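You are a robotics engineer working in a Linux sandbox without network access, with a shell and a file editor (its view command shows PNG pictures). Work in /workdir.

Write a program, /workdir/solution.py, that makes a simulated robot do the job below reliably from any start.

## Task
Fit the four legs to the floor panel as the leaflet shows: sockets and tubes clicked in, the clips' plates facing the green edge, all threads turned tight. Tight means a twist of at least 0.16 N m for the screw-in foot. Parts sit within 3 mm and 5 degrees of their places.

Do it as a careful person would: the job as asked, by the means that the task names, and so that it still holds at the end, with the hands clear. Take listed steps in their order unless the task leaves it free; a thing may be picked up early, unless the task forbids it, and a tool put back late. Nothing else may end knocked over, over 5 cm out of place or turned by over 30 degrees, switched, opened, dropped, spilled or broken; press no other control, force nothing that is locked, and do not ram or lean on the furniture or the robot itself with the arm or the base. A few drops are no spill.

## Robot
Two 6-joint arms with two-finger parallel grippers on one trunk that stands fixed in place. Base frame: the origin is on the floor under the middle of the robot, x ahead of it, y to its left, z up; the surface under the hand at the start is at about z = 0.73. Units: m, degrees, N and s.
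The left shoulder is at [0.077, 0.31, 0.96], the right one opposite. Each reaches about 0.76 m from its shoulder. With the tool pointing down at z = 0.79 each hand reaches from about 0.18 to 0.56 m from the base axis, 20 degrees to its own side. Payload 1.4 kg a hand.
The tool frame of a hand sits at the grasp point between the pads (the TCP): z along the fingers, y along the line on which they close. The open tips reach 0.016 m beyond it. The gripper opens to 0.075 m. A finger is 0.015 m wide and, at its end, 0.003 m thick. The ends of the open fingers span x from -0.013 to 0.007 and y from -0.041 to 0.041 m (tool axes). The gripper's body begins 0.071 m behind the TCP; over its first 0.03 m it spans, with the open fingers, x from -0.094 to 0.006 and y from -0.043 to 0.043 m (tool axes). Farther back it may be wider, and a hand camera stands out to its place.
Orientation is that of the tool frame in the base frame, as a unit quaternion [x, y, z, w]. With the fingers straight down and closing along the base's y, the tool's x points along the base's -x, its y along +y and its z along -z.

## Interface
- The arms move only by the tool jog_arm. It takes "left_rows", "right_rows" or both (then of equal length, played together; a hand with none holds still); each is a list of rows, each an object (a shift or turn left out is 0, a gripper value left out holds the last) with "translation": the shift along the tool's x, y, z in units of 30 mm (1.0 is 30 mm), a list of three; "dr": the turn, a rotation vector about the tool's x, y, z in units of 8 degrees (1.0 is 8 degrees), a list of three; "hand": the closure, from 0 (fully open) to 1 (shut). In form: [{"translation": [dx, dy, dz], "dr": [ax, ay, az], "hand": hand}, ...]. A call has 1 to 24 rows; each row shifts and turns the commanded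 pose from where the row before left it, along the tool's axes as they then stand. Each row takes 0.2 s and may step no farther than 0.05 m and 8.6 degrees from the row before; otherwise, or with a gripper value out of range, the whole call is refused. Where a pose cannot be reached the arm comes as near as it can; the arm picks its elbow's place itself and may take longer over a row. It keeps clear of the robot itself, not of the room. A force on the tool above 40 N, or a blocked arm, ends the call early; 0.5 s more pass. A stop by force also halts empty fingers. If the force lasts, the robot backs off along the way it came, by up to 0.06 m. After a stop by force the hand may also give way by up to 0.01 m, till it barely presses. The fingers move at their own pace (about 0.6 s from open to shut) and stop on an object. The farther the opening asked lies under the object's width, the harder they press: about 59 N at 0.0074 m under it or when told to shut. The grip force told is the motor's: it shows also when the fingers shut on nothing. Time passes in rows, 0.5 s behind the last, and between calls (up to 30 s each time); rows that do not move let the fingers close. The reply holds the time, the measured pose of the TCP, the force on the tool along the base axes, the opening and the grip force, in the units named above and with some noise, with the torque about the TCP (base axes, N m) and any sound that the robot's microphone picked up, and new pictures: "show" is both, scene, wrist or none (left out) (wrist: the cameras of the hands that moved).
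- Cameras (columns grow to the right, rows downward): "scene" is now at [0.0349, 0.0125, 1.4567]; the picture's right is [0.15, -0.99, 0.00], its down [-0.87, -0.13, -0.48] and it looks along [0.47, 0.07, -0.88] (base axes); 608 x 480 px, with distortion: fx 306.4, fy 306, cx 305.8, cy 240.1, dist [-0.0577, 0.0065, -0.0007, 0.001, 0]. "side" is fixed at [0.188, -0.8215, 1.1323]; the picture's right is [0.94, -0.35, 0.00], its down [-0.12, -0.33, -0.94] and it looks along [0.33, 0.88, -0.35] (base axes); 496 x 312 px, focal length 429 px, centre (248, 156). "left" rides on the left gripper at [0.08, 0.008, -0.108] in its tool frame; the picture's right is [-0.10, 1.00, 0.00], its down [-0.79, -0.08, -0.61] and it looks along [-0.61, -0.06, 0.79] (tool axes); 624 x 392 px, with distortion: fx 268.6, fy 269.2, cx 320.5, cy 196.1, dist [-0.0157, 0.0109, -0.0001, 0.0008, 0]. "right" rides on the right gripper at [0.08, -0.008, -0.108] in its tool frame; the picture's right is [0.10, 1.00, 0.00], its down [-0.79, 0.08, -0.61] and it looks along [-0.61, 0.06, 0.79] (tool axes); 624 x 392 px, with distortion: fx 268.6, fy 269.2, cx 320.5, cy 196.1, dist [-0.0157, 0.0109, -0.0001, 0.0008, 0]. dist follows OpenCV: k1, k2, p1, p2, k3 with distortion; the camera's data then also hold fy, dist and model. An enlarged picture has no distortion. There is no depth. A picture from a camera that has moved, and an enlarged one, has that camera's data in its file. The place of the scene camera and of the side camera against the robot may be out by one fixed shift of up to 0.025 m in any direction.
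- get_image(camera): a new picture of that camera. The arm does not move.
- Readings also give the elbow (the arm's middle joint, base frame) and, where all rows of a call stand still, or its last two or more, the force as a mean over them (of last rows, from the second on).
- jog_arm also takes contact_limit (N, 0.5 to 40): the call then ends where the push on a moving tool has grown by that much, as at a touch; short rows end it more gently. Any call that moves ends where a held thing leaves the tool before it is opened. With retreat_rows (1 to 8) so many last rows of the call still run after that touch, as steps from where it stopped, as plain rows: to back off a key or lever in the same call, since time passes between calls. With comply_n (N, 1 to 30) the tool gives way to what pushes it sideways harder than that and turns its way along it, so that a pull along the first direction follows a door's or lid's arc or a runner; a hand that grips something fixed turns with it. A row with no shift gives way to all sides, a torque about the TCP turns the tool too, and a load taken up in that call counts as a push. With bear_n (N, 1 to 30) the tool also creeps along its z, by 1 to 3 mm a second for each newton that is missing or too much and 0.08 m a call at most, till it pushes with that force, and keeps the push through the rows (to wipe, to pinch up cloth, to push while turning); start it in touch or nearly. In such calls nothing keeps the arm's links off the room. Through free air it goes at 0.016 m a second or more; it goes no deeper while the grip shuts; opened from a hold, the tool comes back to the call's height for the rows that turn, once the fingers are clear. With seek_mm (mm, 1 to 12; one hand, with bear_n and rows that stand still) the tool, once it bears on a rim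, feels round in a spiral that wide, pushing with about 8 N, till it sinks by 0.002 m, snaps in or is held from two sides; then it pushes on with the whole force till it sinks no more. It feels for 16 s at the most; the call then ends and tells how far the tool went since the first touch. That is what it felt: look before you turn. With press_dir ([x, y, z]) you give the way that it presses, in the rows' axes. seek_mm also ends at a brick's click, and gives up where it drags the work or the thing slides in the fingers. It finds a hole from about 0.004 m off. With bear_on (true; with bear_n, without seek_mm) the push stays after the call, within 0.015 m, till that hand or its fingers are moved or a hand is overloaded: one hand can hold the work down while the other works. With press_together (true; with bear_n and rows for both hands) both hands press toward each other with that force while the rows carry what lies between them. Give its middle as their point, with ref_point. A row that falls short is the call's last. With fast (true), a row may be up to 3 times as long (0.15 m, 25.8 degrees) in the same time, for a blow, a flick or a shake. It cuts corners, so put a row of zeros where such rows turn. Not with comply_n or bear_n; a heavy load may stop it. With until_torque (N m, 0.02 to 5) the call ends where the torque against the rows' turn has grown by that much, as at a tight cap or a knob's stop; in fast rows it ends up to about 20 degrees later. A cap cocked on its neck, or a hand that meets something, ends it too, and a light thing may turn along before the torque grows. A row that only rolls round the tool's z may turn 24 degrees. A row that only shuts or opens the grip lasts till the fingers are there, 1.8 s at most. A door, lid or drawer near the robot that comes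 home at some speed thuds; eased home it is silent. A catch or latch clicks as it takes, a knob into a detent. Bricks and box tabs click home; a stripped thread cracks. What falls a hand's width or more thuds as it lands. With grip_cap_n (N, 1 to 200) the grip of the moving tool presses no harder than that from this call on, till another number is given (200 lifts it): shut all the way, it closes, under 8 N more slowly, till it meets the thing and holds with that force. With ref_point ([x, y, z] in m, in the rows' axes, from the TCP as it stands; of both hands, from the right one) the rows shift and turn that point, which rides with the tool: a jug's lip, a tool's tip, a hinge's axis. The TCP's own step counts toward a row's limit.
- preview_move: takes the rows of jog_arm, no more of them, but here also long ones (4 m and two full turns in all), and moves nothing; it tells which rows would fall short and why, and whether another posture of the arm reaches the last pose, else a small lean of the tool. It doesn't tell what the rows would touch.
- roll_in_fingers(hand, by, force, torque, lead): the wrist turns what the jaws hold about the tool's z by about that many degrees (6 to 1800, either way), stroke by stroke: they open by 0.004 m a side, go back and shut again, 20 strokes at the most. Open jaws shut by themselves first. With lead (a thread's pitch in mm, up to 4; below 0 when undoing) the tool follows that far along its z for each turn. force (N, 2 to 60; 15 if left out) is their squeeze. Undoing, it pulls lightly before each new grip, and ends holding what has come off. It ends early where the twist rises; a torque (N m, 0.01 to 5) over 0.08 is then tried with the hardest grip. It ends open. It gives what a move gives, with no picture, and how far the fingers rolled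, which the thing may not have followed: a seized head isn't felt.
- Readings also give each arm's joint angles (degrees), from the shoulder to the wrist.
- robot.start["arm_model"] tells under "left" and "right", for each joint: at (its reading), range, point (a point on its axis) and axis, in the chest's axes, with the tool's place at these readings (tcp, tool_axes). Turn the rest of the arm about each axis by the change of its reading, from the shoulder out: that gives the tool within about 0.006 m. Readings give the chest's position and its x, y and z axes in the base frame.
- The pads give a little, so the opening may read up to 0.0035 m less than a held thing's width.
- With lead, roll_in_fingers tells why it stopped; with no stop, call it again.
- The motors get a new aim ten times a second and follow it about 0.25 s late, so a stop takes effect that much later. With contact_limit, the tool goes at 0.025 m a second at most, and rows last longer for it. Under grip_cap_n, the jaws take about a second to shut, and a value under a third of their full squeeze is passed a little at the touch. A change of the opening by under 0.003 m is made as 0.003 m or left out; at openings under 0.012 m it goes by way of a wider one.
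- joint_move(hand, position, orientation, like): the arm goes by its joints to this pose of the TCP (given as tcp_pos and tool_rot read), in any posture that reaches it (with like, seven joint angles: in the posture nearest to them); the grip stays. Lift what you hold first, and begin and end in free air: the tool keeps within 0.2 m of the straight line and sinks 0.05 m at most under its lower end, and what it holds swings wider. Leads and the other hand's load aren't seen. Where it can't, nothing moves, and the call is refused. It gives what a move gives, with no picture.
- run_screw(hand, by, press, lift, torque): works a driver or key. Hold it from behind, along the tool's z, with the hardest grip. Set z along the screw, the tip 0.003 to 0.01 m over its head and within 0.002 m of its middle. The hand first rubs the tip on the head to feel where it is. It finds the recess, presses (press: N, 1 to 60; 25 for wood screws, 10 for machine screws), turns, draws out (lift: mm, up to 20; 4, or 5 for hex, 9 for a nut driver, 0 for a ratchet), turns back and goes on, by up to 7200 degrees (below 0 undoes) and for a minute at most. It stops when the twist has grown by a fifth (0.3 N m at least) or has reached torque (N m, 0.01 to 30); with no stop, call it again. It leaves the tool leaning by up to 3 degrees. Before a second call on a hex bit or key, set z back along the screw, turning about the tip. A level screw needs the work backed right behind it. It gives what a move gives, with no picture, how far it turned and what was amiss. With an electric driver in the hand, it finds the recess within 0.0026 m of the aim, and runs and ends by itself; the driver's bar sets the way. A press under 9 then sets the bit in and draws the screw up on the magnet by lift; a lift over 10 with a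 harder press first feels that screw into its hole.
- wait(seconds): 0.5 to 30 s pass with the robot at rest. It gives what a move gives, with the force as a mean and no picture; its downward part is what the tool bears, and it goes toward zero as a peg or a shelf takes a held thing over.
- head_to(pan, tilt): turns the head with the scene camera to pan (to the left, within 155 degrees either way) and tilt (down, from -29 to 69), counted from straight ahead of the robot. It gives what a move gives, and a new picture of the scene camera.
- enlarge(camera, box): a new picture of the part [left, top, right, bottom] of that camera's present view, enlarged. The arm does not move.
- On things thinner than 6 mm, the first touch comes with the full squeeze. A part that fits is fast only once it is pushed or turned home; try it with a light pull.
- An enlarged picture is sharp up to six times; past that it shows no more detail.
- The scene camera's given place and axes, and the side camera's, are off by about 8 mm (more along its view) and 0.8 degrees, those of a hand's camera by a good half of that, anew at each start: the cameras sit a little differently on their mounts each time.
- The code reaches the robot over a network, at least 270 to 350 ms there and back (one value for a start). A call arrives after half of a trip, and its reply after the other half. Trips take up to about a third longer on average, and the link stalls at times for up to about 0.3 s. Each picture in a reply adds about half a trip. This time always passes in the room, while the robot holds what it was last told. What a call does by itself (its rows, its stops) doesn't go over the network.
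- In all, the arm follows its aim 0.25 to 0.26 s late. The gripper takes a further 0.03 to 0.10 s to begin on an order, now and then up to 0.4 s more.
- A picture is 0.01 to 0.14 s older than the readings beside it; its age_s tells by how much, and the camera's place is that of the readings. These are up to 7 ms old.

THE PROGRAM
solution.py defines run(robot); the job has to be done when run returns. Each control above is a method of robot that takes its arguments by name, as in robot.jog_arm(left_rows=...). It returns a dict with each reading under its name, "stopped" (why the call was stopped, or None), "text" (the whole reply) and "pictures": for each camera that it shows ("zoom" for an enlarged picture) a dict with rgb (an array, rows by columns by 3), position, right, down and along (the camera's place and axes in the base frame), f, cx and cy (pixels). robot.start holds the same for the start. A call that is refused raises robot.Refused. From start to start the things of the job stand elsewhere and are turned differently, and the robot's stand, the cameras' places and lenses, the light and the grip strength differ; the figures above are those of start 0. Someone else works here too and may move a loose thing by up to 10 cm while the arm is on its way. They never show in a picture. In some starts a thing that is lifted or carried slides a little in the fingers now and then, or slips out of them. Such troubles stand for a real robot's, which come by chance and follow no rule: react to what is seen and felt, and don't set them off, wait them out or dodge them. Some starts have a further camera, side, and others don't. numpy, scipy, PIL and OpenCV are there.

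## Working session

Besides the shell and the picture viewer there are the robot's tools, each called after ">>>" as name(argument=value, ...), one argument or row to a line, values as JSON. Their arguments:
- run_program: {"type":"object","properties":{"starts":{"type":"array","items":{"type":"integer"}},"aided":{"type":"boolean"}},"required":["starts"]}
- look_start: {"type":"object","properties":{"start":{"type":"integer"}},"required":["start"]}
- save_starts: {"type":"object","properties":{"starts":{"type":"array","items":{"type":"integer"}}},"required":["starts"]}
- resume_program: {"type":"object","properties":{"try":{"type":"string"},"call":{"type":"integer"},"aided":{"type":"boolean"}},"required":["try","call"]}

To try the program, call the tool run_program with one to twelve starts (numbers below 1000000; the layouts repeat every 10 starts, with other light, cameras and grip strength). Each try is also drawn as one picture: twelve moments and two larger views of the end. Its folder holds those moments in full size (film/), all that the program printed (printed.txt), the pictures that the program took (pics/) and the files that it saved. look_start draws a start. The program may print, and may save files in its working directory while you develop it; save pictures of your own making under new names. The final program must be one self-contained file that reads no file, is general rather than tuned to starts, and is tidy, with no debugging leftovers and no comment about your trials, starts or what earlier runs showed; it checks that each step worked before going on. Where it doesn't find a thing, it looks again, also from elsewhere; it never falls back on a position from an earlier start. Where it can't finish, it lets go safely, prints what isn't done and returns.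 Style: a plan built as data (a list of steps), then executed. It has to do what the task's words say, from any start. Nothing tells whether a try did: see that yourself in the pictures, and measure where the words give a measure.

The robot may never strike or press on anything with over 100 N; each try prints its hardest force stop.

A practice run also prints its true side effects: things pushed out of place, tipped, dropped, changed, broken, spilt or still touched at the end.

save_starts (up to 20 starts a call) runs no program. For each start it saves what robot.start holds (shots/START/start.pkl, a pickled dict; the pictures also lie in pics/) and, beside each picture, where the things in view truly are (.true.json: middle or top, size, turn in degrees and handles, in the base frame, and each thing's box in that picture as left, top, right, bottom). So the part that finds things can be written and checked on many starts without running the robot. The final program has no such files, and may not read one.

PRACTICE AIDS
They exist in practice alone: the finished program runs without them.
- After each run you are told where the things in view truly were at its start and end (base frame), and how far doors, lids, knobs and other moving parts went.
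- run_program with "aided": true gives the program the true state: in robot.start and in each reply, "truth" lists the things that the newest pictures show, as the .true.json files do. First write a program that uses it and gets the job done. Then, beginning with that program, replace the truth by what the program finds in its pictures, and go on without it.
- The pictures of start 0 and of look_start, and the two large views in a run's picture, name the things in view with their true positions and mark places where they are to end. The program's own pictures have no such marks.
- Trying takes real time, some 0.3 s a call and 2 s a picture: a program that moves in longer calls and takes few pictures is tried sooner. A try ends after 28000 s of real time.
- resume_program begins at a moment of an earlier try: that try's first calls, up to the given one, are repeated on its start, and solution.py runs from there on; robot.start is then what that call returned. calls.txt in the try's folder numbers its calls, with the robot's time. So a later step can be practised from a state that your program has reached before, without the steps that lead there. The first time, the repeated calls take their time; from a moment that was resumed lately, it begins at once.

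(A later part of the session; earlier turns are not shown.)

```bash
cd /workdir && cat src/c_vision.py
```

```text
# --------------------------------------------------------------------------------------
# Seeing: fitting the kit's edges to pictures
# --------------------------------------------------------------------------------------

def stated_camera(picture):
    axes = np.stack([picture["right"], picture["down"], picture["along"]], 1)
    return pose(Rotation.from_matrix(axes).as_matrix(), picture["position"])


def spread(metres, degrees):
    """Covariance of a pose that is known to about so much."""
    return np.diag(np.concatenate([np.broadcast_to(metres, 3), np.broadcast_to(degrees, 3) * DEG]) ** 2)


def sample(image, pixels):
    flat = pixels.reshape(len(pixels), -1, 2).astype(np.float32)
    values = cv2.remap(image, flat, None, cv2.INTER_LINEAR, borderMode=cv2.BORDER_REPLICATE)
    return values.reshape(pixels.shape[:-1] + image.shape[2:])


class View:
    """A picture, the pose of its camera in the board's frame, and what is hidden in it."""

    def __init__(self, picture, camera):
        self.rgb = np.asarray(picture["rgb"], np.float32)
        self.size = np.array(self.rgb.shape[1::-1])
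        self.focal = np.array([picture["f"], picture.get("fy", picture["f"])], float)
        self.centre = np.array([picture["cx"], picture["cy"]], float)
        self.dist = np.array(picture.get("dist", np.zeros(5)), float)
        self.camera = camera
        self.hidden = np.zeros(self.rgb.shape[:2], np.uint8)

    @property
    def eye(self):
        return self.camera[:3, 3]

    def project(self, points):
        local = (points - self.eye) @ self.camera[:3, :3]
        flat = np.clip(local[..., :2] / np.maximum(local[..., 2:], 5 * MM), -2.0, 2.0)
        if self.dist.any():
            k1, k2, p1, p2 = self.dist[:4]
            x, y = flat[..., 0], flat[..., 1]
            r2 = x * x + y * y
            gain = 1 + k1 * r2 + k2 * r2 * r2
            flat = np.stack([x * gain + 2 * p1 * x * y + p2 * (r2 + 2 * x * x),
                             y * gain + 2 * p2 * x * y + p1 * (r2 + 2 * y * y)], -1)
        return flat * self.focal + self.centre

    def shows(self, pixels, border=3):
        within = np.all((pixels > border) & (pixels < self.size - 1 - border), -1)
        index = np.clip(pixels + 0.5, 0, self.size - 1).astype(int)
        return within & (self.hidden[index[..., 1], index[..., 0]] == 0)

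    def paint(self, mask, pieces, margin=0):
        for piece in pieces:
            hull = cv2.convexHull(np.round(self.project(piece) * 4).astype(np.int32))
            cv2.fillConvexPoly(mask, hull, 1, shift=2)
            if margin:
                cv2.polylines(mask, [hull], True, 1, 2 * margin, shift=2)
        return mask

    def hide(self, pieces, margin=3):
        self.paint(self.hidden, pieces, margin)

    def warmth(self, blur=1.0):
        soft = cv2.GaussianBlur(self.rgb, (0, 0), blur)
        return np.log((soft[..., 0] + 6) / (soft[..., 2] + 6))


def find_edges(view, shape, points, tangents, kinds, reach):
    """Looks across each model edge for an edge in the picture, within reach (pixels, one for each point).

    Returns the pixels, their normals, the offsets at which edges lie, and the edges' contrast.
    """
    pixels = view.project(points)
    along = unit(view.project(points + 1e-4 * tangents) - pixels)
    normals = along[:, ::-1] * [-1, 1]
    stride = max(0.5, reach.max() / 14)
    offsets = np.arange(-int(reach.max() / stride) - 5, int(reach.max() / stride) + 6) * stride
    line = pixels[:, None] + offsets[:, None] * normals[:, None]
    profile = sum(sample(view.rgb, line + s * max(1, stride) * along[:, None]) for s in (-1, 0, 1)) / 3
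    sigma = max(1.0 / stride, 1.0)
    light = profile.mean(2)
    level = light.mean(1, keepdims=True) + 15
    rise = ndimage.gaussian_filter1d(light, sigma, order=1) * sigma * 2.5 / level
    tint = ndimage.gaussian_filter1d(profile[..., 0] - profile[..., 2], sigma, order=1) * sigma * 2.5 / level
    either = np.hypot(rise, tint)
    outline = np.hypot(np.maximum(rise, 0), tint) if shape.dark else either
    wood = -ndimage.gaussian_filter1d(profile[..., 0], sigma, order=1) * sigma * 2.5 / level
    stripe = (ndimage.gaussian_filter1d(light, sigma) - ndimage.gaussian_filter1d(light, 2.5 * sigma)) * 2.5 / level
    strength = np.choose(kinds[:, None], [outline, either, stripe, wood])
    before, middle, after = strength[:, :-2], strength[:, 1:-1], strength[:, 2:]
    closeness = (offsets[1:-1] / reach[:, None]) ** 2
    peaks = np.where((middle > before) & (middle >= after) & (closeness <= 1), middle * np.exp(-0.7 * closeness), 0)
    rows, best = np.arange(len(points)), peaks.argmax(1)
    a, b, c = before[rows, best], middle[rows, best], after[rows, best]
    found = offsets[best + 1] + stride * np.clip(0.5 * (a - c) / np.minimum(a - 2 * b + c, -1e-9), -0.5, 0.5)
    return pixels, normals, found, np.where(peaks[rows, best] > 0, b, 0)


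@dataclass
class Fit:
    pose: np.ndarray
    covariance: np.ndarray                          # of a shift of the pivot and a turn about it
    support: list = field(default_factory=list)     # for each view, the share of edges that were found
    count: list = field(default_factory=list)       # for each view, the edge points that it could show
    creases: float = 0.0                            # the share of inner edges that were found


def turned_about(T, pivot, step):
    R = rot(step[3:])
    return pose(R, pivot + step[:3] - R @ pivot) @ T


def fit(shape, views, T, covariance, reaches, pivot=None, in_pixels=False, expected=None):
    """Moves a shape from pose T till its edges lie on those in the views.

    The search narrows through the reaches (metres at the edge, or pixels). The covariance tells how far the
    shape may be from the expected pose (T, if none is given).
    """
    expected = T if expected is None else expected
    anchor = shape.middle if pivot is None else apply(inverse(expected), pivot)
    prior = np.linalg.inv(covariance)
    result = Fit(T, covariance)
    for reach in reaches:
        centre = apply(T, anchor)
        rows, errors, scales, tallies = [], [], [], []
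        for view in views:
            points, tangents, kinds = shape.edges(apply(inverse(T), view.eye))
            points, tangents = apply(T, points), tangents @ T[:3, :3].T
            shown = view.shows(view.project(points))
            points, tangents, kinds = points[shown], tangents[shown], kinds[shown]
            if len(points) == 0:
                tallies.append((kinds, np.zeros(0, bool)))
                continue
            pixel = (points - view.eye) @ view.camera[:3, 2] / view.focal[0]
            window = np.full(len(points), float(reach)) if in_pixels else np.maximum(reach / pixel, 2.0)
            pixels, normals, found, contrast = find_edges(view, shape, points, tangents, kinds, window)
            slope = np.stack([np.sum((view.project(points + 1e-5 * e) - pixels) * normals, 1) for e in np.eye(3)], 1) / 1e-5
            good = contrast > 0.07
            noise = np.maximum(window / 5, 0.35) * np.where(kinds == CREASE, 1.6, 1.0)
            rows.append(np.concatenate([slope, np.cross(points - centre, slope)], 1)[good])
            errors.append(found[good])
            scales.append(noise[good])
            tallies.append((kinds, good & (abs(found) < np.maximum(1.0, 0 if in_pixels else 0.7 * MM / pixel))))
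        result.count = [len(kinds) for kinds, _ in tallies]
        result.support = [hit[kinds != CREASE].sum() / max(1, (kinds != CREASE).sum()) for kinds, hit in tallies]
        inner = np.concatenate([hit[(kinds == CREASE) | (kinds == STRIPE)] for kinds, hit in tallies])
        result.creases = inner.sum() / (len(inner) + 3)
        if not rows:
            break
        J = np.concatenate(rows) / np.concatenate(scales)[:, None]
        error = np.concatenate(errors) / np.concatenate(scales)
        drift = np.concatenate([centre - apply(expected, anchor), rotvec(T[:3, :3] @ expected[:3, :3].T)])
        step = np.zeros(6)
        for softness in (3.0, 2.0, 1.5, 1.0, 1.0):
            weight = 0.25 / (1 + ((error - J @ step) / softness) ** 2)
            information = (J.T * weight) @ J + prior
            step = np.linalg.solve(information, (J.T * weight) @ error - prior @ drift)
        T = turned_about(T, centre, step)
        result.pose, result.covariance = T, np.linalg.inv(information)
    return result


def search_board(view):
    """The board's pose in the frame of the view's camera pose, from the pattern of blue and wood."""
    cell = 5 * MM
    xs, ys = np.arange(0.05, 1.0, cell), np.arange(-0.9, 0.9, cell)
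    grid = np.stack(np.broadcast_arrays(xs[:, None], ys, BOARD_TOP), -1)
    flat = sample(view.warmth(), view.project(grid))
    local = np.stack(np.broadcast_arrays(np.arange(-0.2, 0.22, cell)[:, None], np.arange(-0.49, 0.49, cell), 0.0), -1)
    best = (-1.0, None)
    for yaw in np.arange(-24, 25, 2) * DEG:
        pattern = (~ground(local @ rot(EZ * yaw))[1]).astype(np.float32)
        _, score, _, (column, row) = cv2.minMaxLoc(cv2.matchTemplate(flat, pattern, cv2.TM_CCOEFF_NORMED))
        if score > best[0]:
            best = (score, pose(rot(EZ * yaw), np.array([xs[row], ys[column], 0]) - local[0, 0]))
    return best[1] if best[0] > 0.4 else None


def search_camera(view, pivot, metres, degrees):
    """Turns and shifts the view's camera about the pivot till the pattern of blue and wood is met."""
    points = corners(np.arange(-0.185, 0.21, 0.011), np.arange(-0.48, 0.49, 0.011), [0])
    points[:, 2], blue = ground(points)
    shown = view.shows(view.project(points), 25)
    points, blue = points[shown], blue[shown]
    if min(blue.sum(), (~blue).sum()) < 20:
        return
    wanted = unit(blue.mean() - blue)
    random = np.random.default_rng(0)
    best, width = np.zeros(6), np.array([metres] * 3 + [degrees * DEG] * 3)
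    for blur in (10, 7, 5, 3, 2):
        warmth = view.warmth(blur)
        steps = best + np.concatenate([np.zeros((1, 6)), random.normal(size=(150, 6))]) * width
        moved = (points - pivot) @ np.swapaxes(rot(steps[:, 3:]), 1, 2) + (pivot + steps[:, None, :3])
        seen = sample(warmth, view.project(moved))
        score = unit(seen - seen.mean(1, keepdims=True)) @ wanted
        best, width = steps[np.argsort(-score)[:5]].mean(0), width * 0.6
    view.camera = inverse(turned_about(np.eye(4), pivot, best)) @ view.camera


def locate_camera(views, pivot, covariance, reaches=(8, 4, 2.5, 2)):
    """Corrects the camera that the views share, from the woodwork's edges."""
    result = fit(WOODWORK, views, np.eye(4), covariance, reaches, pivot=pivot, in_pixels=True)
    for view in views:
        view.camera = inverse(result.pose) @ view.camera
    return result
```

```bash
cd /workdir && cat src/d_world.py src/e_arm.py
```

```text
# --------------------------------------------------------------------------------------
# Keeping clear: the hand and arm as balls, the bench as boxes
# --------------------------------------------------------------------------------------

OPEN = 0.075
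PAD = np.array([-3, 0, 6]) * MM                     # the point between the pads that a part's axis is put on
FINGER_BALLS = np.array([(x, r, z, r) for z, r, xs in (
    (14.5, 1.5, (-4.5, 0, 5)), (7, 2, (-10, -3, 4.5)), (-3, 2.5, (-18, -7, 4.5)), (-14, 3.5, (-25, -11, 4)),
    (-28, 6, (-33, -16, 2)), (-44, 11, (-48, -26, -3)), (-58, 12, (-80, -56, -30, -4))) for x in xs]) * MM
HAND_BALLS = np.array([(x, y, -84, 20) for x in (-76, -44, -12) for y in (-30, 0, 30)]
                      + [(-44, 0, -120, 33), (-44, 0, -165, 36), (15, 0, -130, 13), (40, 0, -130, 13),
                         (65, 0, -128, 15), (89, 0, -122, 25)]) * MM
PART_BALLS = {kind: np.array(balls) * MM for kind, balls in {
    "socket": [(0, 0, 8, 29)], "tube": [(0, 0, z, 19) for z in (12, 36, 60, 84)],
    "foot": [(0, 0, 7, 26), (0, 0, -14, 12)], "clip": [(0, 0, 9, 22), (-24, 0, 9, 23)]}.items()}


def hand_balls(width):
    finger = FINGER_BALLS + [0, width / 2, 0, 0]
    return np.concatenate([finger, finger * [1, -1, 1, 1], HAND_BALLS])


def hand_pieces(width):
    """The fingers and the gripper's body as convex pieces in the tool's frame."""
    cuts = [corners((x0, x1), (0, thick), (z,)) * MM + EY * width / 2
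            for z, x0, x1, thick in ((16, -6, 6.5, 2.5), (-13, -28, 7.5, 7), (-45, -52, 8, 22), (-66, -94, 8, 22))]
    finger = [np.concatenate(pair) for pair in zip(cuts, cuts[1:])]
    return finger + [piece * [1, -1, 1] for piece in finger] + [corners((-96, 8), (-60, 60), (-100, -60)) * MM]


def link_balls(joints):
    """Balls along the upper arm, forearm and wrist, from the joints' points (..., 6, 3)."""
    spans = ((1, 2, (0.35, 0.7, 1.0), 0.055), (2, 3, (0.25, 0.5, 0.75, 1.0), 0.045), (3, 4, (0.5,), 0.042))
    centres = [joints[..., a, :] * (1 - t) + joints[..., b, :] * t for a, b, ts, _ in spans for t in ts]
    return np.stack(centres, -2), np.array([radius for _, _, ts, radius in spans for _ in ts])


def slab(x0, x1, y0, y1, top, bottom=0.68):
    low, high = np.array([x0, y0, bottom]), np.array([x1, y1, top])
    return pose(p=(low + high) / 2), (high - low) / 2


LEAFLET = (shift(0.236, 0.13, TABLE_TOP) @ pose(rot(EY * 27 * DEG)) @ shift(0.05, 0, 0.15), np.array([0.05, 0.24, 0.16]))
TOOL_STAND = slab(0.218, 0.31, -0.365, -0.175, 0.965)
ROBOT_BODY = (slab(-0.17, 0.172, -0.45, 0.45, 0.86, 0.78), slab(-0.05, 0.05, -0.05, 0.05, 1.6))


@dataclass(eq=False)
class Part:
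    kind: str
    pose: np.ndarray
    state: str = "loose"                            # loose, held, placed (in its place, not yet home) or fitted
    leg: int = None

    @property
    def shape(self):
        return SHAPES[self.kind]

    @property
    def middle(self):
        return apply(self.pose, self.shape.middle)

    @property
    def pieces(self):
        return [apply(self.pose, piece) for piece in self.shape.pieces]


def gap_to_part(part, centres, radii):
    """The gap from each ball to the part; for far balls only a bound."""
    gap = norm(centres - part.middle, axis=-1) - part.shape.radius
    near = gap - radii < 0.05
    gap[near] = part.shape.distance(apply(inverse(part.pose), centres[near]))
    return gap - radii


class Bench:
    """What stands round the robot, in the board's frame."""

    def __init__(self, base):
        self.parts = []
        self.floor = [slab(*block) for block in (TABLE, BOARD, PANEL, *RACKS)]
        self.tall = [LEAFLET, TOOL_STAND] + [(base @ T, half) for T, half in ROBOT_BODY]

    def gap(self, centres, radii, skip=(), tall_margin=0.012):
        """The least gap between each set of balls (..., balls, 3) and everything but the skipped parts."""
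        centres = centres.astype(np.float32)
        gap = np.full(centres.shape[:-1], 0.08, np.float32)
        low, high = centres.reshape(-1, 3).min(0) - 0.13, centres.reshape(-1, 3).max(0) + 0.13
        for boxes, margin in ((self.floor, 0), (self.tall, tall_margin)):
            for T, half in boxes:
                beyond = abs((centres - T[:3, 3].astype(np.float32)) @ T[:3, :3].astype(np.float32)) - half.astype(np.float32)
                a, b, c = np.moveaxis(beyond, -1, 0)
                outside = np.sqrt(np.maximum(a, 0) ** 2 + np.maximum(b, 0) ** 2 + np.maximum(c, 0) ** 2)
                gap = np.minimum(gap, outside + np.minimum(np.maximum(np.maximum(a, b), c), 0) - radii - margin)
        for part in self.parts:
            if part.state != "held" and part not in skip and np.all((part.middle > low) & (part.middle < high)):
                gap = np.minimum(gap, gap_to_part(part, centres, radii))
        return gap.min(-1)


# --------------------------------------------------------------------------------------
# One arm: where it truly is, and how to move it
# --------------------------------------------------------------------------------------

STIFFNESS = np.array([80, 80, 80, 10, 10, 10.0])    # N m / rad
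MOST_DEFLECTION = 9.6 * DEG                         # beyond this a joint counts as blocked
ROW_SHIFT, ROW_TURN = 0.048, 8.3 * DEG


class Trouble(Exception):
    """A step went wrong; what is known of the bench may be out of date."""


class Calibration:
    """The true poses of the tool and its camera for given joint readings, learnt from the camera's fixes.

    The unknowns are the pose of the robot's base, an offset for each joint and the camera's mount.
    """
    PRIOR = np.concatenate([[0.015] * 3, np.array([0.5, 0.5, 1, 0.7, 1, 1, 3, 3, 3]) * DEG, [0.005] * 3, [0.45 * DEG] * 3])
    PLAY = spread(0.8 * MM, 0.2)                    # what the model leaves unexplained

    def __init__(self, side, base, mount):
        self.side, self.base, self.mount = side, base, mount
        self.x = np.zeros(18)
        self.covariance = np.diag(self.PRIOR ** 2)
        self.fixes = []
        self.mount_fix = None
        self.local = np.eye(4)

    def _tool(self, q, x):
        return nudged(self.base, x[:6]) @ forward(self.side, q + x[6:12])

    def _camera(self, q, x):
        return self._tool(q, x) @ nudged(self.mount, x[12:])

    def tool(self, q):
        return self.local @ self._tool(q, self.x)

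    def camera(self, q):
        return self.local @ self._camera(q, self.x)

    def lens(self):
        """The camera's pose in the tool's frame."""
        return nudged(self.mount, self.x[12:])

    def joints(self, T):
        q, room = solve_joints(self.side, inverse(self.local @ nudged(self.base, self.x[:6])) @ T)
        q = q - self.x[6:12]
        return q, np.minimum(room, np.minimum(q - JOINT_LOW, JOINT_HIGH - q).min(-1))

    def skeleton(self, q):
        points, _, T = chain(self.side, q + self.x[6:12])
        base = self.local @ nudged(self.base, self.x[:6])
        return apply(base, points), base @ T

    @staticmethod
    def _mismatch(A, B, pivot):
        """The shift of the pivot and the turn about it that carry pose A to pose B."""
        D = B @ inverse(A)
        return np.concatenate([(D[..., :3, :3] @ pivot[..., None])[..., 0] + D[..., :3, 3] - pivot, rotvec(D[..., :3, :3])], -1)

    def doubt(self, q, pivot):
        """Covariance of the camera's pose, as a shift of the pivot and a turn about it."""
        camera = self._camera(q, self.x)
        J = np.stack([self._mismatch(camera, self._camera(q, self.x + 1e-5 * e), pivot) for e in np.eye(18)], 1) / 1e-5
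        return J @ self.covariance @ J.T + self.PLAY

    def learn_mount(self, lens, covariance):
        self.mount_fix = (lens, np.linalg.cholesky(np.linalg.inv(covariance)).T)
        self._solve()

    def learn(self, q, camera, pivot, covariance):
        self.fixes = self.fixes[:6] + self.fixes[6:][-24:]
        self.fixes.append((q, camera, pivot, np.linalg.cholesky(np.linalg.inv(covariance + 3 * self.PLAY)).T))
        self._solve()
        rest = self._mismatch(self._camera(q, self.x), camera, pivot)
        self.local = turned_about(np.eye(4), pivot, 3 * self.PLAY @ np.linalg.solve(3 * self.PLAY + covariance, rest))

    def _solve(self):
        fixes = [np.array(column) for column in zip(*self.fixes)]

        def errors(x):
            out = [x / self.PRIOR]
            if self.mount_fix:
                lens, weight = self.mount_fix
                out.append(weight @ self._mismatch(nudged(self.mount, x[12:]), lens, np.zeros(3)))
            if fixes:
                q, cameras, pivots, weights = fixes
                e = (weights @ self._mismatch(self._camera(q, x), cameras, pivots)[..., None])[..., 0]
                out.append((e * trust[:, None]).ravel())
            return np.concatenate(out)

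        trust = np.ones(len(self.fixes))
        for _ in range(3):
            now = errors(self.x)
            J = np.stack([errors(self.x + 1e-6 * e) - now for e in np.eye(18)], 1) / 1e-6
            self.covariance = np.linalg.inv(J.T @ J)
            self.x = self.x - self.covariance @ J.T @ now
            if len(trust) > 3:
                trust = 1 / np.hypot(1, norm(errors(self.x)[-6 * len(trust):].reshape(-1, 6), axis=1) / trust / 4)


class Arm:
    """Moves one arm. The joints are soft and stick, so each aim leads the wanted angle by the friction's lag."""

    def __init__(self, robot, side, base):
        self.robot, self.side = robot, side
        self.reply = self.q = self.width = self.force = self.picture = None
        self._read(robot.start)
        mount = inverse(forward(side, self.q)) @ stated_camera(robot.start["pictures"][side])
        self.model = Calibration(side, base, mount)
        self.aim, self.goal = self.q.copy(), self.q.copy()
        self.drag = np.zeros(6)                     # the way each joint last moved
        self.lag = np.array([[0.35, 1.35, 0.7, 0.6, 0.55, 0.55], [0.35, 1.05, 0.7, 0.6, 0.55, 0.55]]) * DEG   # back, forth
        self.load = np.zeros(6)                     # joint torques that press on the work
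        self.opening = OPEN
        self.held, self.grip = None, None           # the part in the fingers and its pose in the tool's frame
        self.sounds = []

    def _read(self, reply):
        j, m = np.radians(reply[f"{self.side}_joint angles"]), MIRROR[self.side]
        q = np.array([m * j[0], j[1], j[3], j[4], m * (j[5] - np.pi / 2), m * j[6]])
        miss = reply[f"{self.side}_tcp_pos"] - forward(self.side, q)[:3, 3]
        q[:3] += np.linalg.lstsq(jacobian(self.side, q)[:3, :3], miss, rcond=0.02)[0]
        self.reply, self.q, self.width = reply, q, reply[f"{self.side}_width"]
        self.force = np.array(reply.get(f"{self.side}_mean force", reply[f"{self.side}_wrist_force"]))
        self.picture = reply.get("pictures", {}).get(self.side)

    @property
    def tool(self):
        return self.model.tool(self.q)

    @property
    def wanted(self):
        return self.model.tool(self.goal)

    def balls(self, q, width=None):
        """Centres and radii of the balls that make up the arm, its hand and what it holds."""
        joints, T = self.model.skeleton(q)
        hand = hand_balls(self.width if width is None else width)
        if self.held:
            part = PART_BALLS[self.held.kind]
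            hand = np.concatenate([hand, np.column_stack([apply(self.grip, part[:, :3]), part[:, 3]])])
        links, radii = link_balls(joints)
        return np.concatenate([apply(T, hand[:, :3]), links], -2), np.concatenate([hand[:, 3], radii])

    def jump(self, q):
        """Goes to joint angles q by the robot's own planner; this also makes the commanded pose known again."""
        T = forward(self.side, q)
        self._read(self.robot.joint_move(hand=self.side, position=T[:3, 3].tolist(),
                                         orientation=Rotation.from_matrix(T[:3, :3]).as_quat().tolist()))
        self.aim, self.goal = q.copy(), q.copy()
        self.drag, self.load = np.zeros(6), np.zeros(6)

    def _rows(self, aims, openings):
        rows, last = [], self.aim
        for aim, opening in zip(aims, openings):
            for count in itertools.count(1):
                between_aims = np.linspace(last, aim, count + 1)
                poses = forward(self.side, between_aims)
                steps = between(poses[:-1], poses[1:])
                if norm(steps[:, :3], axis=1).max() < ROW_SHIFT and norm(steps[:, 3:], axis=1).max() < ROW_TURN:
                    break
            rows += [(a, {"translation": (s[:3] / 0.03).tolist(), "dr": (s[3:] / (8 * DEG)).tolist(),
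                          "hand": float(np.clip(1 - opening / OPEN, 0, 1))}) for a, s in zip(between_aims[1:], steps)]
            last = aim
        return rows

    def send(self, aims, openings=None, show=False, **options):
        """Plays joint aims as rows. Raises Trouble, with the arm at rest, where the robot ends the call early."""
        rows = self._rows(aims, [self.opening] * len(aims) if openings is None else openings)
        calls = np.array_split(np.arange(len(rows)), -(-len(rows) // 24))
        for call in calls:
            extra = {"show": "wrist"} if show and call is calls[-1] else {}
            reply = self.robot.jog_arm(**{f"{self.side}_rows": [rows[i][1] for i in call]}, **extra, **options)
            self._read(reply)
            self.aim, self.opening = rows[call[-1]][0], OPEN * (1 - rows[call[-1]][1]["hand"])
            self.sounds += [str(value) for key, value in reply.items() if "sound" in key or "heard" in key]
            short = [str(value) for key, value in reply.items() if "out of reach" in key]
            if reply["stopped"] or short:
                self.jump(self.q)
                raise Trouble(f"the {self.side} arm stopped: {reply['stopped'] or short[0]}")

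    def _weight(self, q):
        """The shoulder's friction grows with the reach."""
        reach = 0.264 * np.sin(q[1]) + 0.252 * np.sin(q[1] + q[2] - 14 * DEG)
        return np.array([1, np.clip(reach / 0.4, 0.4, 1.5), 1, 1, 1, 1])

    def _lead(self, q):
        back, forth = self.lag * self._weight(q)
        return (forth - back) / 2 + (forth + back) / 2 * self.drag

    def aims_for(self, path, loads=None):
        """Joint aims that take the arm along a path of joint angles, with the given joint torques on the work."""
        aims = []
        for i, q in enumerate(path):
            self.drag = np.clip(self.drag + (q - self.goal) / (0.04 * DEG), -1, 1)
            self.goal = np.array(q)
            self.load = self.load if loads is None else loads[i]
            aims.append(q + self._lead(q) + self.load / STIFFNESS)
        return aims

    def follow(self, path, rest=2, **options):
        aims = self.aims_for(path)
        self.send(aims + aims[-1:] * rest, **options)

    def _learn_lag(self, before):
        """After a slow move in free air: the lag of each joint that was driven is what it still trails by."""
        for j in np.flatnonzero(abs(self.drag) == 1):
            way = int(self.drag[j] > 0)
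            trail = (self.aim[j] - self.q[j]) * self.drag[j] / self._weight(self.q)[j]
            moved = (self.q[j] - before[j]) * self.drag[j] > 0.12 * DEG
            if moved or trail > self.lag[way, j]:
                self.lag[way, j] += 0.4 * np.clip(trail - self.lag[way, j], -0.6 * DEG, 0.6 * DEG)

    def nudge(self, step, **options):
        """Moves the joints by a small step from where they are; those with none are left slack."""
        before = self.q
        self.goal, self.drag = self.q + step, np.sign(step)
        self.follow([self.goal], **options)
        self._learn_lag(before)

    def line_to(self, T, step=0.012):
        """Joint angles along the straight way from the wanted pose to pose T."""
        start = self.wanted
        way = between(start, T)
        count = int(max(norm(way[:3]), norm(way[3:]) * 0.15) / step) + 1
        q, room = self.model.joints(np.array([nudged(start, way * (i + 1) / count) for i in range(count)]))
        if room.min() < 0:
            raise Trouble(f"the {self.side} arm cannot reach that far")
        return q

    def glide(self, T, step=0.012, **options):
        self.follow(self.line_to(T, step), **options)

    def point_jacobian(self, q, point):
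        """How a point in the tool's frame moves in the board's frame with each joint (3, 6)."""
        return (apply(self.model.tool(q + 1e-5 * np.eye(6)), point) - apply(self.model.tool(q), point)).T / 1e-5

    def settle(self, T, point=PAD, within=1.5 * MM, above=0.0, tries=4, show=False):
        """Brings a point in the tool's frame to its place at pose T, in free air.

        With above, it stops that much short, so that the shoulder alone will lower it there. The big joints slip
        too far at a time, so the last of the error is taken up by the wrist. Returns the error that is left.
        """
        q, room = self.model.joints(T)
        if room < 0:
            raise Trouble(f"the {self.side} arm cannot reach that far")
        J = self.point_jacobian(q, point)
        level = (np.eye(3) - np.outer(J[:, 1] / J[2, 1], EZ))[:2] if above else np.eye(3)[:2]
        q[1] += above / J[2, 1]
        for attempt in range(tries + 1):
            step = q - self.q
            miss, sunk, turned = level @ J @ step, J[2] @ step, norm(between(self.tool, self.model.tool(q))[3:])
            if attempt == tries or (norm(miss) < within and abs(sunk) < max(2.5 * MM, within) and turned < 1.3 * DEG):
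                break
            if abs(sunk) < 2 * MM and abs(step[1:3]).max() < 1.2 * DEG and turned < 1.0 * DEG:
                step[1:3] = 0
            step *= abs(step) > np.array([0.3, 0.2, 0.3, 0, 0, 0.7]) * DEG
            step[3:5] += np.linalg.lstsq(level @ J[:, 3:5], miss - level @ J @ step, rcond=0.1)[0].clip(-DEG, DEG)
            step[3:5] *= abs(step[3:5]) * norm(J[:, 3:5], axis=0) > 0.5 * within
            self.nudge(step, show=show)
        return norm(miss)

    def grasp(self, opening, force=200, show=False):
        """Moves the fingers, with the arm at rest."""
        self.send([self.aim] * 3, [opening] * 3, show=show, grip_cap_n=force)
```

```bash
cd /workdir && cat src/f_move.py src/g_work.py exp/common.py exp/dbg.py exp/e7.py dev.py
```

```text
# --------------------------------------------------------------------------------------
# Getting about and looking
# --------------------------------------------------------------------------------------

def park_joints(side):
    azimuth = -MIRROR[side] * 80 * DEG
    return solve_joints(side, pose(tool_axes(azimuth, 10 * DEG), ARM_BASE[side] + heading(azimuth) * 0.28 + EZ * 0.04))[0]


def gap_between(centres, radii, others, other_radii):
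    gaps = norm(centres[..., :, None, :] - others[..., None, :, :], axis=-1) - radii[:, None] - other_radii
    return gaps.min((-1, -2))


class Cell:
    """The robot at its bench: both arms, the head's camera and what is known of the parts."""

    def __init__(self, robot):
        self.robot = robot
        self.arms = {side: Arm(robot, side, np.eye(4)) for side in SIDES}
        self.bench = None
        self.head = None

    def other(self, arm):
        return self.arms[SIDES[arm.side == SIDES[0]]]

    # ---- ways through free air

    def _way(self, arm, corners_, width):
        """Samples a path through joint angles; returns them, the gap at each and the motion between them."""
        path = [corners_[0][None]]
        for a, b in zip(corners_, corners_[1:]):
            path.append(np.linspace(a, b, int(abs(b - a).max() / (5 * DEG)) + 3)[1:])
        path = np.concatenate(path)
        centres, radii = arm.balls(path, width)
        gaps = self.bench.gap(centres, radii)
        others, other_radii = self.other(arm).balls(self.other(arm).q)
        if norm(centres[:, -10:, None] - others[-10:], axis=-1).min() < 0.45:
            gaps = np.minimum(gaps, gap_between(centres, radii, others, other_radii))
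        return path, gaps, norm(np.diff(centres, axis=0), axis=-1).max(1)

    def route(self, arm, q, width):
        """The quickest clear path to joint angles q, in rows that are the shorter the closer things are."""
        def raised(joints):
            T = arm.model.tool(joints)
            inward = unit((apply(arm.model.base, ARM_BASE[arm.side]) - T[:3, 3]) * [1, 1, 0])
            moves = [EZ * 0.05, EZ * 0.11, EZ * 0.05 + inward * 0.04, EZ * 0.12 + inward * 0.07, -T[:3, 2] * 0.07]
            options, room = arm.model.joints(pose(p=np.array(moves)) @ T)
            return [[]] + [[option] for option in options[room > 3 * DEG]]

        ups, downs = raised(arm.goal), raised(q)
        high = np.array([(arm.goal[0] + q[0]) / 2, 5 * DEG, 85 * DEG, 55 * DEG, 0, (arm.goal[5] + q[5]) / 2])
        rounds = [[[]], [a + b for a, b in zip(ups[1:], downs[1:])], [a + b for a in ups for b in downs],
                  [a + [high] + b for a in ups for b in downs]]
        best = (np.inf, None, None, 0)
        for vias in rounds:
            for via in vias:
                path, gaps, moves = self._way(arm, [arm.goal, *via, q], width)
                travelled = np.concatenate([[0], np.cumsum(moves)])
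                needed = np.minimum(np.minimum(gaps[0] + 0.25 * travelled, gaps[-1] + 0.25 * (travelled[-1] - travelled)), 0.02)
                lack = max(0, (needed - 3 * MM - gaps).max())
                times = np.concatenate([[0], np.cumsum(moves / np.clip(np.minimum(gaps[1:], gaps[:-1]), 0.012, 0.055))])
                cost = times[-1] + 3000 * lack
                if cost < best[0] and (lack == 0 or gaps[1:-1].min() > min(gaps[0], gaps[-1], 6 * MM) - MM):
                    best = (cost, path, times, lack)
            if best[1] is not None and best[3] == 0:
                break
        _, path, times, _ = best
        if path is None:
            raise Trouble(f"no clear way for the {arm.side} arm")
        ticks = np.linspace(0, times[-1], int(times[-1]) + 2)
        ticks = np.concatenate([ticks[1:-1], [ticks[-1] - 0.3 * ticks[1]], ticks[-1:]])
        return np.stack([np.interp(ticks, times, column) for column in path.T], 1)

    def travel(self, arm, q, opening=None, **options):
        arm.model.local = np.eye(4)
        path = self.route(arm, q, None if opening is None else max(arm.width, opening))
        arm.opening = arm.opening if opening is None else opening
        arm.follow(path, **options)

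    def travel_to(self, arm, T, **options):
        arm.model.local = np.eye(4)
        q, room = arm.model.joints(T)
        if room < 0:
            raise Trouble(f"the {arm.side} arm cannot reach that far")
        self.travel(arm, q, **options)

    def park(self, arm):
        if abs(arm.goal - park_joints(arm.side)).max() > DEG:
            self.travel(arm, park_joints(arm.side), rest=0)

    # ---- the hands' cameras

    def hide_hands(self, view, own=None, keep=None):
        for arm in self.arms.values():
            tool = view.camera @ inverse(arm.model.lens()) if arm is own else arm.tool
            if arm is own or (tool[:3, 3] - view.eye) @ view.camera[:3, 2] > 0.12:
                view.hide([apply(tool, piece) for piece in hand_pieces(arm.width)], int(view.focal[0] / 130) + 1)
                if arm.held and arm.held is not keep:
                    view.hide([apply(tool @ arm.grip, piece) for piece in arm.held.shape.pieces], int(view.focal[0] / 50))
        return view

    def hide_parts(self, view, keep=None):
        """Hides the parts that lie about; with a part to keep, only those nearer to the camera than it."""
        limit = np.inf if keep is None else norm(keep.middle - view.eye)
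        for part in self.bench.parts:
            ahead = (part.middle - view.eye) @ view.camera[:3, 2]
            if part.state != "held" and part is not keep and ahead > 0.06 and norm(part.middle - view.eye) < limit:
                view.hide(part.pieces, int(view.focal[0] * 1.5 * MM / ahead) + 1)
        return view

    def wrist_view(self, arm):
        if arm.picture is None:
            arm.send([arm.aim] * 2, show=True)
        return View(arm.picture, arm.model.camera(arm.q))

    def enlarged(self, name, view, points, border=1.25):
        """An enlarged picture from the view's camera that shows the points."""
        pixels = view.project(points)
        low, high = pixels.min(0), pixels.max(0)
        half = view.size * np.clip(((high - low) / view.size).max() * border, 1 / 6, 1) / 2
        middle = np.clip((low + high) / 2, half, view.size - half)
        box = np.round(np.concatenate([middle - half, middle + half])).astype(int).tolist()
        return View(self.robot.enlarge(camera=name, box=box)["pictures"]["zoom"], view.camera)

    def fix_mount(self, arm):
        """Finds the camera's true place on the hand from the outline of the open fingers."""
        view = self.wrist_view(arm)
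        view.camera = arm.model.mount
        doubt = spread(0.005, 0.45)
        fits = [fit(Fingers(arm.width), [view], pose(p=view.camera[:3, 2] * depth), doubt, (16, 10, 6, 3, 2),
                    pivot=view.eye, in_pixels=True, expected=np.eye(4)) for depth in (0, -0.008, 0.008)]
        best = max(fits, key=lambda f: f.support[0])
        if best.support[0] > 0.75:
            arm.model.learn_mount(inverse(best.pose) @ arm.model.mount, spread(0.4 * MM, 3.0))
        return best.support[0] > 0.75

    def fix(self, arm):
        """Corrects where the hand is from the woodwork in its picture. Returns whether that worked."""
        view = self.wrist_view(arm)
        pivot = apply(arm.tool, EZ * 0.04)
        doubt = arm.model.doubt(arm.q, pivot)
        size = np.sqrt(np.trace(doubt[:3, :3])) + 0.15 * np.sqrt(np.trace(doubt[3:, 3:]))
        self.hide_hands(view, arm)
        if size > 0.012:
            search_camera(view, pivot, np.sqrt(doubt[0, 0]), np.sqrt(doubt[3, 3]) / DEG)
        self.hide_parts(view)
        found = locate_camera([view], pivot, 4 * doubt + spread(0.002, 0.5), (12, 8, 5, 3, 2) if size > 0.005 else (6, 4, 2.5, 2))
        good = found.support[0] > 0.55 and found.support[0] * found.count[0] > 30
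        if good:
            arm.model.learn(arm.q, view.camera, pivot, found.covariance)
        self.note("fix", arm, view, found)
        return good

    def note(self, *what):
        pass

    # ---- the head's camera

    def find_board(self):
        for side, arm in self.arms.items():
            arm.jump(park_joints(side))
        for pan, tilt in ((0, 58), (12, 52), (-12, 62), (0, 45)):
            picture = self.robot.head_to(pan=pan, tilt=tilt)["pictures"]["scene"]
            view = View(picture, stated_camera(picture))
            board = search_board(view)
            if board is None:
                continue
            view.camera = inverse(board) @ view.camera
            if locate_camera([view], EZ * 0.75, spread(0.02, 2), (5, 3, 2)).support[0] > 0.4:
                board = stated_camera(picture) @ inverse(view.camera)
                yaw = np.arctan2(board[1, 0], board[0, 0])
                base = inverse(pose(rot(EZ * yaw), apply(board, EZ * 0.75) * [1, 1, 0]))
                self.bench, self.head = Bench(base), view
                for arm in self.arms.values():
                    arm.model.base = base
                return
        raise Trouble("the kit's board is not to be seen")

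    def calibrate(self, arm):
        """Shows the board to the hand's camera from several postures."""
        m = -MIRROR[arm.side]
        shoulder = apply(arm.model.base, ARM_BASE[arm.side])
        mounted = False
        for y, reach, lean, turn, tilt in ((0.2, 0.37, 0, 0, 0), (0.05, 0.42, 5, -60, 20), (0.25, 0.40, 5, 60, -15),
                                           (0.05, 0.48, 25, 0, 0), (0.3, 0.36, -10, -20, 10), (0.15, 0.4, 0, 30, 0)):
            if mounted and len(arm.model.fixes) >= 4:
                break
            toward = np.array([0, m * y, 0]) - shoulder
            azimuth = np.arctan2(toward[1], toward[0])
            axes = tool_axes(azimuth, lean * DEG) @ rot(EX * m * tilt * DEG) @ rot(EZ * m * turn * DEG)
            self.travel_to(arm, pose(axes, shoulder + heading(azimuth) * reach - EZ * 0.025), show=True, rest=3)
            mounted = mounted or self.fix_mount(arm)
            self.fix(arm)
        if len(arm.model.fixes) < 2:
            raise Trouble(f"the {arm.side} hand's camera cannot make out the board")


# --------------------------------------------------------------------------------------
# Handling parts
# --------------------------------------------------------------------------------------

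def in_axes(R, covariance):
    both = np.kron(np.eye(2), R)
    return both @ covariance @ both.T


def grasp_pose(height, lean, azimuth):
    """The tool's pose in a part's frame, with the pads on the part's axis at that height."""
    return pose(tool_axes(azimuth, lean), EZ * height) @ shift(*-PAD)


import pickle, time
class Rec:
    """dev recorder"""
    def __init__(s, robot):
        s._r=robot; s.Refused=robot.Refused; s.start=robot.start; s.f=open('log.pkl','wb'); s.n=0
        s._save('start',{},robot.start)
    def _save(s,name,k,r):
        r=dict(r); 
        if not r.get('stopped') and name in('jog_arm','enlarge','get_image') and not any(x in k for x in('bear_n','until_torque')): r.pop('text',None)
        r['pictures']={c:dict(p,rgb=cv2.imencode('.png',p['rgb'],[cv2.IMWRITE_PNG_COMPRESSION,1])[1]) for c,p in r.get('pictures',{}).items()}
        pickle.dump((s.n,name,k,r),s.f); s.f.flush()
    def note(s,tag,**k):
        pickle.dump((s.n,'note',{'tag':tag},dict(k,pictures={})),s.f); s.f.flush()
    def __getattr__(s,name):
        def f(**k):
            s.n+=1
            r=getattr(s._r,name)(**k); s._save(name,k,r); return r
        return f
import os
START=int(os.getcwd().split('start')[-1]) if 'start' in os.getcwd() else 0
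np.set_printoptions(precision=4,suppress=True,linewidth=200)
PANELS={0:(.476,.11),1:(.476,-.04),2:(.526,.06),3:(.476,.11),4:(.426,.06),5:(.426,.01),6:(.476,.11),7:(.476,-.09),8:(.476,.01),9:(.426,.11)}
ORIGIN=np.array([PANELS[START%10][0]-.001,PANELS[START%10][1],0])
KINDS={'leg socket':'socket','leg tube':'tube','plinth clip':'clip','screw-in foot':'foot'}
def six(d): return '(%s mm, %s deg)'%(' '.join('%.1f'%x for x in d[:3]*1e3),' '.join('%.1f'%x for x in d[3:]/DEG))
def mm(p): return '('+' '.join('%.1f'%(x*1e3) for x in p)+')'
def dg(p): return '('+' '.join('%.2f'%(x/DEG) for x in p)+')'
def overlay(view,shape,T,im=None):
    if im is None:
        im=(255*(view.rgb/255.)**.6).astype(np.uint8); im[view.hidden>0]=im[view.hidden>0]*[1,.8,1]
    P,t,K=shape.edges(apply(inverse(T),view.eye)); uv=view.project(apply(T,P)); ok=view.shows(uv)
    for (u,v),k in zip(uv[ok],K[ok]): cv2.circle(im,(int(u*8),int(v*8)),6,[(255,0,0),(0,255,0),(255,255,0),(255,0,255)][k],-1,cv2.LINE_AA,3)
    return im
def dump(name,im): os.makedirs('dbg',exist_ok=True); cv2.imwrite('dbg/'+name+'.jpg',im[...,::-1],[cv2.IMWRITE_JPEG_QUALITY,90])
def truth_parts(reply):
    out=[]
    for t in reply['truth']:
        if t['name'] in KINDS:
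            k=KINDS[t['name']]; R=rot(EZ*t['yaw']*DEG)
            out.append((Part(k,pose(R,np.array(t['centre'])-ORIGIN-R@SHAPES[k].middle)),t))
    return out
def note(self,tag,*a):
    if tag=='fix':
        arm,view,f=a
        if f.support[0]<.8: dump('%03d_fix'%self.robot.n,overlay(view,WOODWORK,np.eye(4)))
        if len(arm.model.fixes)>4 or f.support[0]<.8: print('  fix n%d t%.0f'%(self.robot.n,arm.reply['time']),'sup %.2f/%d'%(f.support[0],f.count[0]),'surprise',six(Calibration._mismatch(np.eye(4),f.pose,arm.tool[:3,3])))
Cell.note=note
def look_part(c,arm,part,tag='part'):
    v=c.wrist_view(arm); z=c.enlarged(arm.side,v,apply(part.pose,part.shape.points),1.5); c.hide_hands(z,arm); c.hide_parts(z,part)
    f=fit(part.shape,[z],part.pose,spread([.003,.003,.001],[3,3,10]),np.array([4,2.5,1.5,1,.7])*MM); dump('%03d_%s'%(c.robot.n,tag),overlay(z,part.shape,f.pose))
    print('  ',tag,'n%d'%c.robot.n,part.kind,'sup %.2f cre %.2f'%(f.support[0],f.creases),'moved',six(Calibration._mismatch(part.pose,f.pose,part.middle)),'at',mm(f.pose[:3,3])); c.robot.note('fit',kind=part.kind,pose=f.pose,camera=z.camera,hidden=np.packbits(z.hidden)); return f
def look_hand(c,arm):
    part=arm.held; v=c.wrist_view(arm); tool=v.camera@inverse(arm.model.lens()); T=tool@arm.grip
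    z=c.enlarged(arm.side,v,apply(T,part.shape.points),1.3); c.hide_hands(z,arm,part)
    f=fit(part.shape,[z],T,in_axes(tool[:3,:3],spread([.003,.001,.003],[1.5,6,1.5 if part.shape.round else 5])),np.array([4,2.5,1.5,1,.7])*MM); dump('%03d_hand'%c.robot.n,overlay(z,part.shape,f.pose))
    g=inverse(tool)@f.pose; print('   hand n%d'%c.robot.n,part.kind,'sup %.2f/%d cre %.2f'%(f.support[0],f.count[0],f.creases),'moved',six(Calibration._mismatch(arm.grip,g,PAD)),'sd',six(np.sqrt(np.diag(f.covariance))),'w',arm.width); arm.grip=g
    c.robot.note('fit',kind=part.kind,pose=f.pose,camera=z.camera,hidden=np.packbits(z.hidden))
def azim(arm,p): d=p-apply(arm.model.base,ARM_BASE[arm.side]); return np.arctan2(d[1],d[0])
def pick(c,arm,part,h,lean,daz=0,force=200,az=None):
    def G(): return pose(p=apply(part.pose,EZ*h))@grasp_pose(0,lean*DEG,azim(arm,part.middle)+daz*DEG if az is None else az)
    c.travel_to(arm,G()@shift(0,0,-.05),opening=OPEN,show=True); c.fix(arm); part.pose=look_part(c,arm,part).pose
    T=G(); arm.glide(T@shift(0,0,-.03),rest=0); arm.glide(T,.008); print('   at grasp',six(between(T,arm.tool))); arm.settle(T,tries=2); print('   settled',six(between(T,arm.tool)))
    arm.grasp(0,force); arm.held,part.state=part,'held'; arm.grip=inverse(arm.tool)@part.pose; print('   shut',arm.width,arm.reply[arm.side+'_gripper_force'])
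    arm.glide(shift(0,0,.05)@arm.wanted,show=True); look_hand(c,arm)
def tool_for(arm,P,az):
    # spin the part about its axis so that the tool has this azimuth
    T=P@inverse(arm.grip); y=T[:3,1]; return P@pose(rot(EZ*wrap(az+np.pi/2-np.arctan2(y[1],y[0]))))@inverse(arm.grip)
def state(c,arm,P,tag):
    W=arm.tool@arm.grip; r=arm.reply
    print('   ',tag,'n%d'%c.robot.n,'part-goal',mm(W[:3,3]-P[:3,3]),'tilt %.1f'%(angle(W[:3,2],EZ)/DEG),'F',arm.force.round(1),'M',r[arm.side+'_torque'],'w',arm.width,{k:v for k,v in r.items() if not k.startswith(('left','right','chest','head','time','text','pict','truth','stopped'))} or '')
def push(c,arm,q,point,F,n=4,rest=2,**k):
    load=arm.point_jacobian(q,point).T@(-EZ*F); aims=arm.aims_for(np.linspace(arm.goal,q,n+1)[1:],np.linspace(arm.load,load,n+1)[1:]); arm.send(aims+aims[-1:]*rest,**k)
def enter(c,arm,P,tip,depth,daz=0,az=None):
    az=azim(arm,P[:3,3])+daz*DEG if az is None else az
    def E(): return shift(0,0,depth-.001)@tool_for(arm,P,az)
    c.travel_to(arm,shift(0,0,.04)@E(),rest=0); arm.glide(shift(0,0,.008)@E(),.008,show=True); c.fix(arm); look_hand(c,arm)
    point=apply(arm.grip,EZ*tip); n=c.robot.n; e=arm.settle(E(),point,.6*MM,.006,6,show=True); print('   settle %.1f in %d'%(e*1e3,c.robot.n-n),dg(arm.lag[0]),dg(arm.lag[1])); c.fix(arm); n=c.robot.n
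    e=arm.settle(E(),point,.6*MM,.006,4); print('   settle %.1f in %d'%(e*1e3,c.robot.n-n)); state(c,arm,P,'hover')
    J=arm.point_jacobian(arm.q,point); dz=apply(arm.tool,point)[2]-apply(E(),point)[2]+.003
    arm.goal,arm.drag=arm.q.copy(),np.zeros(6); arm.follow(arm.q+np.linspace(0,1,5)[1:,None]*np.eye(6)[1]*-dz/J[2,1]); state(c,arm,P,'touch')
    return arm.model.joints(tool_for(arm,P,az))[0],point
def release(c,arm,P):
    part=arm.held; arm.load[:]=0; arm.nudge(np.zeros(6)); W=arm.tool@arm.grip; arm.grasp(min(OPEN,arm.width+.025)); arm.held=None; part.state='placed'; part.pose=W
    arm.glide(arm.wanted@shift(0,0,-.045),show=True); c.fix(arm); part.pose=look_part(c,arm,part,'placed').pose
def setup(robot):
    robot=Rec(robot); c=Cell(robot); c.find_board(); tp=truth_parts(robot.head_to(pan=0,tilt=58)); c.bench.parts=[p for p,t in tp]
    return c,lambda k,x,y:min((p for p,t in tp if p.kind==k),key=lambda p:norm(p.middle[:2]+ORIGIN[:2]-[x,y]))
def run(robot):
    c,near=setup(robot); L,R=c.arms.values(); c.calibrate(L)
    for part,leg,lean in((near('socket',.504,.279),3,10),(near('socket',.386,.496),1,15)):
        pick(c,L,part,.019,lean); P=shift(*LEG_PLACES[leg],PANEL_TOP); q,point=enter(c,L,P,-.011,.011)
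        for F in(0,3,6,10,14,18,22,26):
            push(c,L,q,point,F); state(c,L,P,'F%d'%F)
            if F==6: c.wrist_view(L); c.fix(L); state(c,L,P,'seen')
        c.wrist_view(L); c.fix(L); look_hand(c,L); state(c,L,P,'seen')
        for F in(0,-5): push(c,L,q,point,F); state(c,L,P,'F%d'%F)
        release(c,L,P)
    c.park(L); print(c.robot.head_to(pan=0,tilt=58)['text'][-200:])
import pickle, glob, json, numpy as np, cv2, sys
np.set_printoptions(precision=4,suppress=True,linewidth=200)
def load(run,pics=True):
    if not run.startswith('runs/'): run='runs/'+run
    f=open(run+'/log.pkl','rb'); out=[]
    while True:
        try: n,name,k,r=pickle.load(f)
        except Exception: break
        if pics:
            for p in r['pictures'].values(): p['rgb']=cv2.imdecode(p['rgb'],1)
        out.append((n,name,k,r))
    return out
def dec(p):
    return dict(p,rgb=cv2.imdecode(p['rgb'],1)) if p['rgb'].ndim<3 else p
def save(name,rgb): cv2.imwrite('v/'+name+'.png',np.ascontiguousarray(rgb[...,::-1]) if rgb.ndim==3 else rgb)
def grid(ims,cols,w=None):
    ims=[np.dstack([i]*3) if i.ndim==2 else i for i in ims]
    if w: ims=[cv2.resize(i,(w,int(i.shape[0]*w/i.shape[1])),interpolation=cv2.INTER_AREA if i.shape[1]>w else cv2.INTER_CUBIC) for i in ims]
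    h=max(i.shape[0] for i in ims); w=max(i.shape[1] for i in ims)
    W=np.zeros((h*((len(ims)+cols-1)//cols),w*cols,3),np.uint8)
    for j,i in enumerate(ims): W[(j//cols)*h:(j//cols)*h+i.shape[0],(j%cols)*w:(j%cols)*w+i.shape[1]]=i
    return W
PANELS={0:(.476,.11),1:(.476,-.04),2:(.526,.06),3:(.476,.11),4:(.426,.06),5:(.426,.01),6:(.476,.11),7:(.476,-.09),8:(.476,.01),9:(.426,.11)}
def truth(s):
    th={}
    for f in glob.glob(f'/workdir/shots/{s%20}/pics/*.true.json'):
        for t in json.load(open(f))['things']: th[(t['name'],tuple(t['centre']))]=t
    return [t for k,t in sorted(th.items())]
def src(*names):
    g=sys._getframe(1).f_globals
    for f in sorted(glob.glob('/workdir/src/*.py')):
        if not names or f.split('/')[-1][0] in names: exec(compile(open(f).read(),f,'exec'),g)
def draw(view,shape,T,im=None,col=None):
    g=sys._getframe(1).f_globals
    if im is None: im=(255*(view.rgb/255.)**.6).astype(np.uint8)
    P,t,K=shape.edges(g['apply'](g['inverse'](T),view.eye)); uv=view.project(g['apply'](T,P)); ok=view.shows(uv)
    for (u,v),k in zip(uv[ok],K[ok]): cv2.circle(im,(int(u*8),int(v*8)),6,col or [(255,0,0),(0,255,0),(255,255,0),(255,0,255)][k],-1,cv2.LINE_AA,3)
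    return im
def scene_views(run):
    g=sys._getframe(1).f_globals; View=g['View']
    L=load(run,False); S=[dec(r['pictures']['scene']) for n,nm,k,r in L if nm=='head_to'][-1]
    v=View(S,g['stated_camera'](S)); O=g['search_board'](v); v.camera=g['inverse'](O)@v.camera
    g['locate_camera']([v],np.array([0,0,.75]),g['spread'](.02,2),(5,3,2))
    Z=[View(dec(r['pictures']['zoom']),v.camera) for n,nm,k,r in L if nm=='enlarge' and k['camera']=='scene']
    r=g['locate_camera'](Z,np.array([0,0,.75]),g['spread'](.005,.5),(6,3,2)); v.camera=Z[0].camera
    return v,Z,O,r,g['stated_camera'](S)
RUNS={0:'004_start0',1:'004_start1',2:'004_start2',**{s:f'005_start{s}' for s in range(3,10)}}
```

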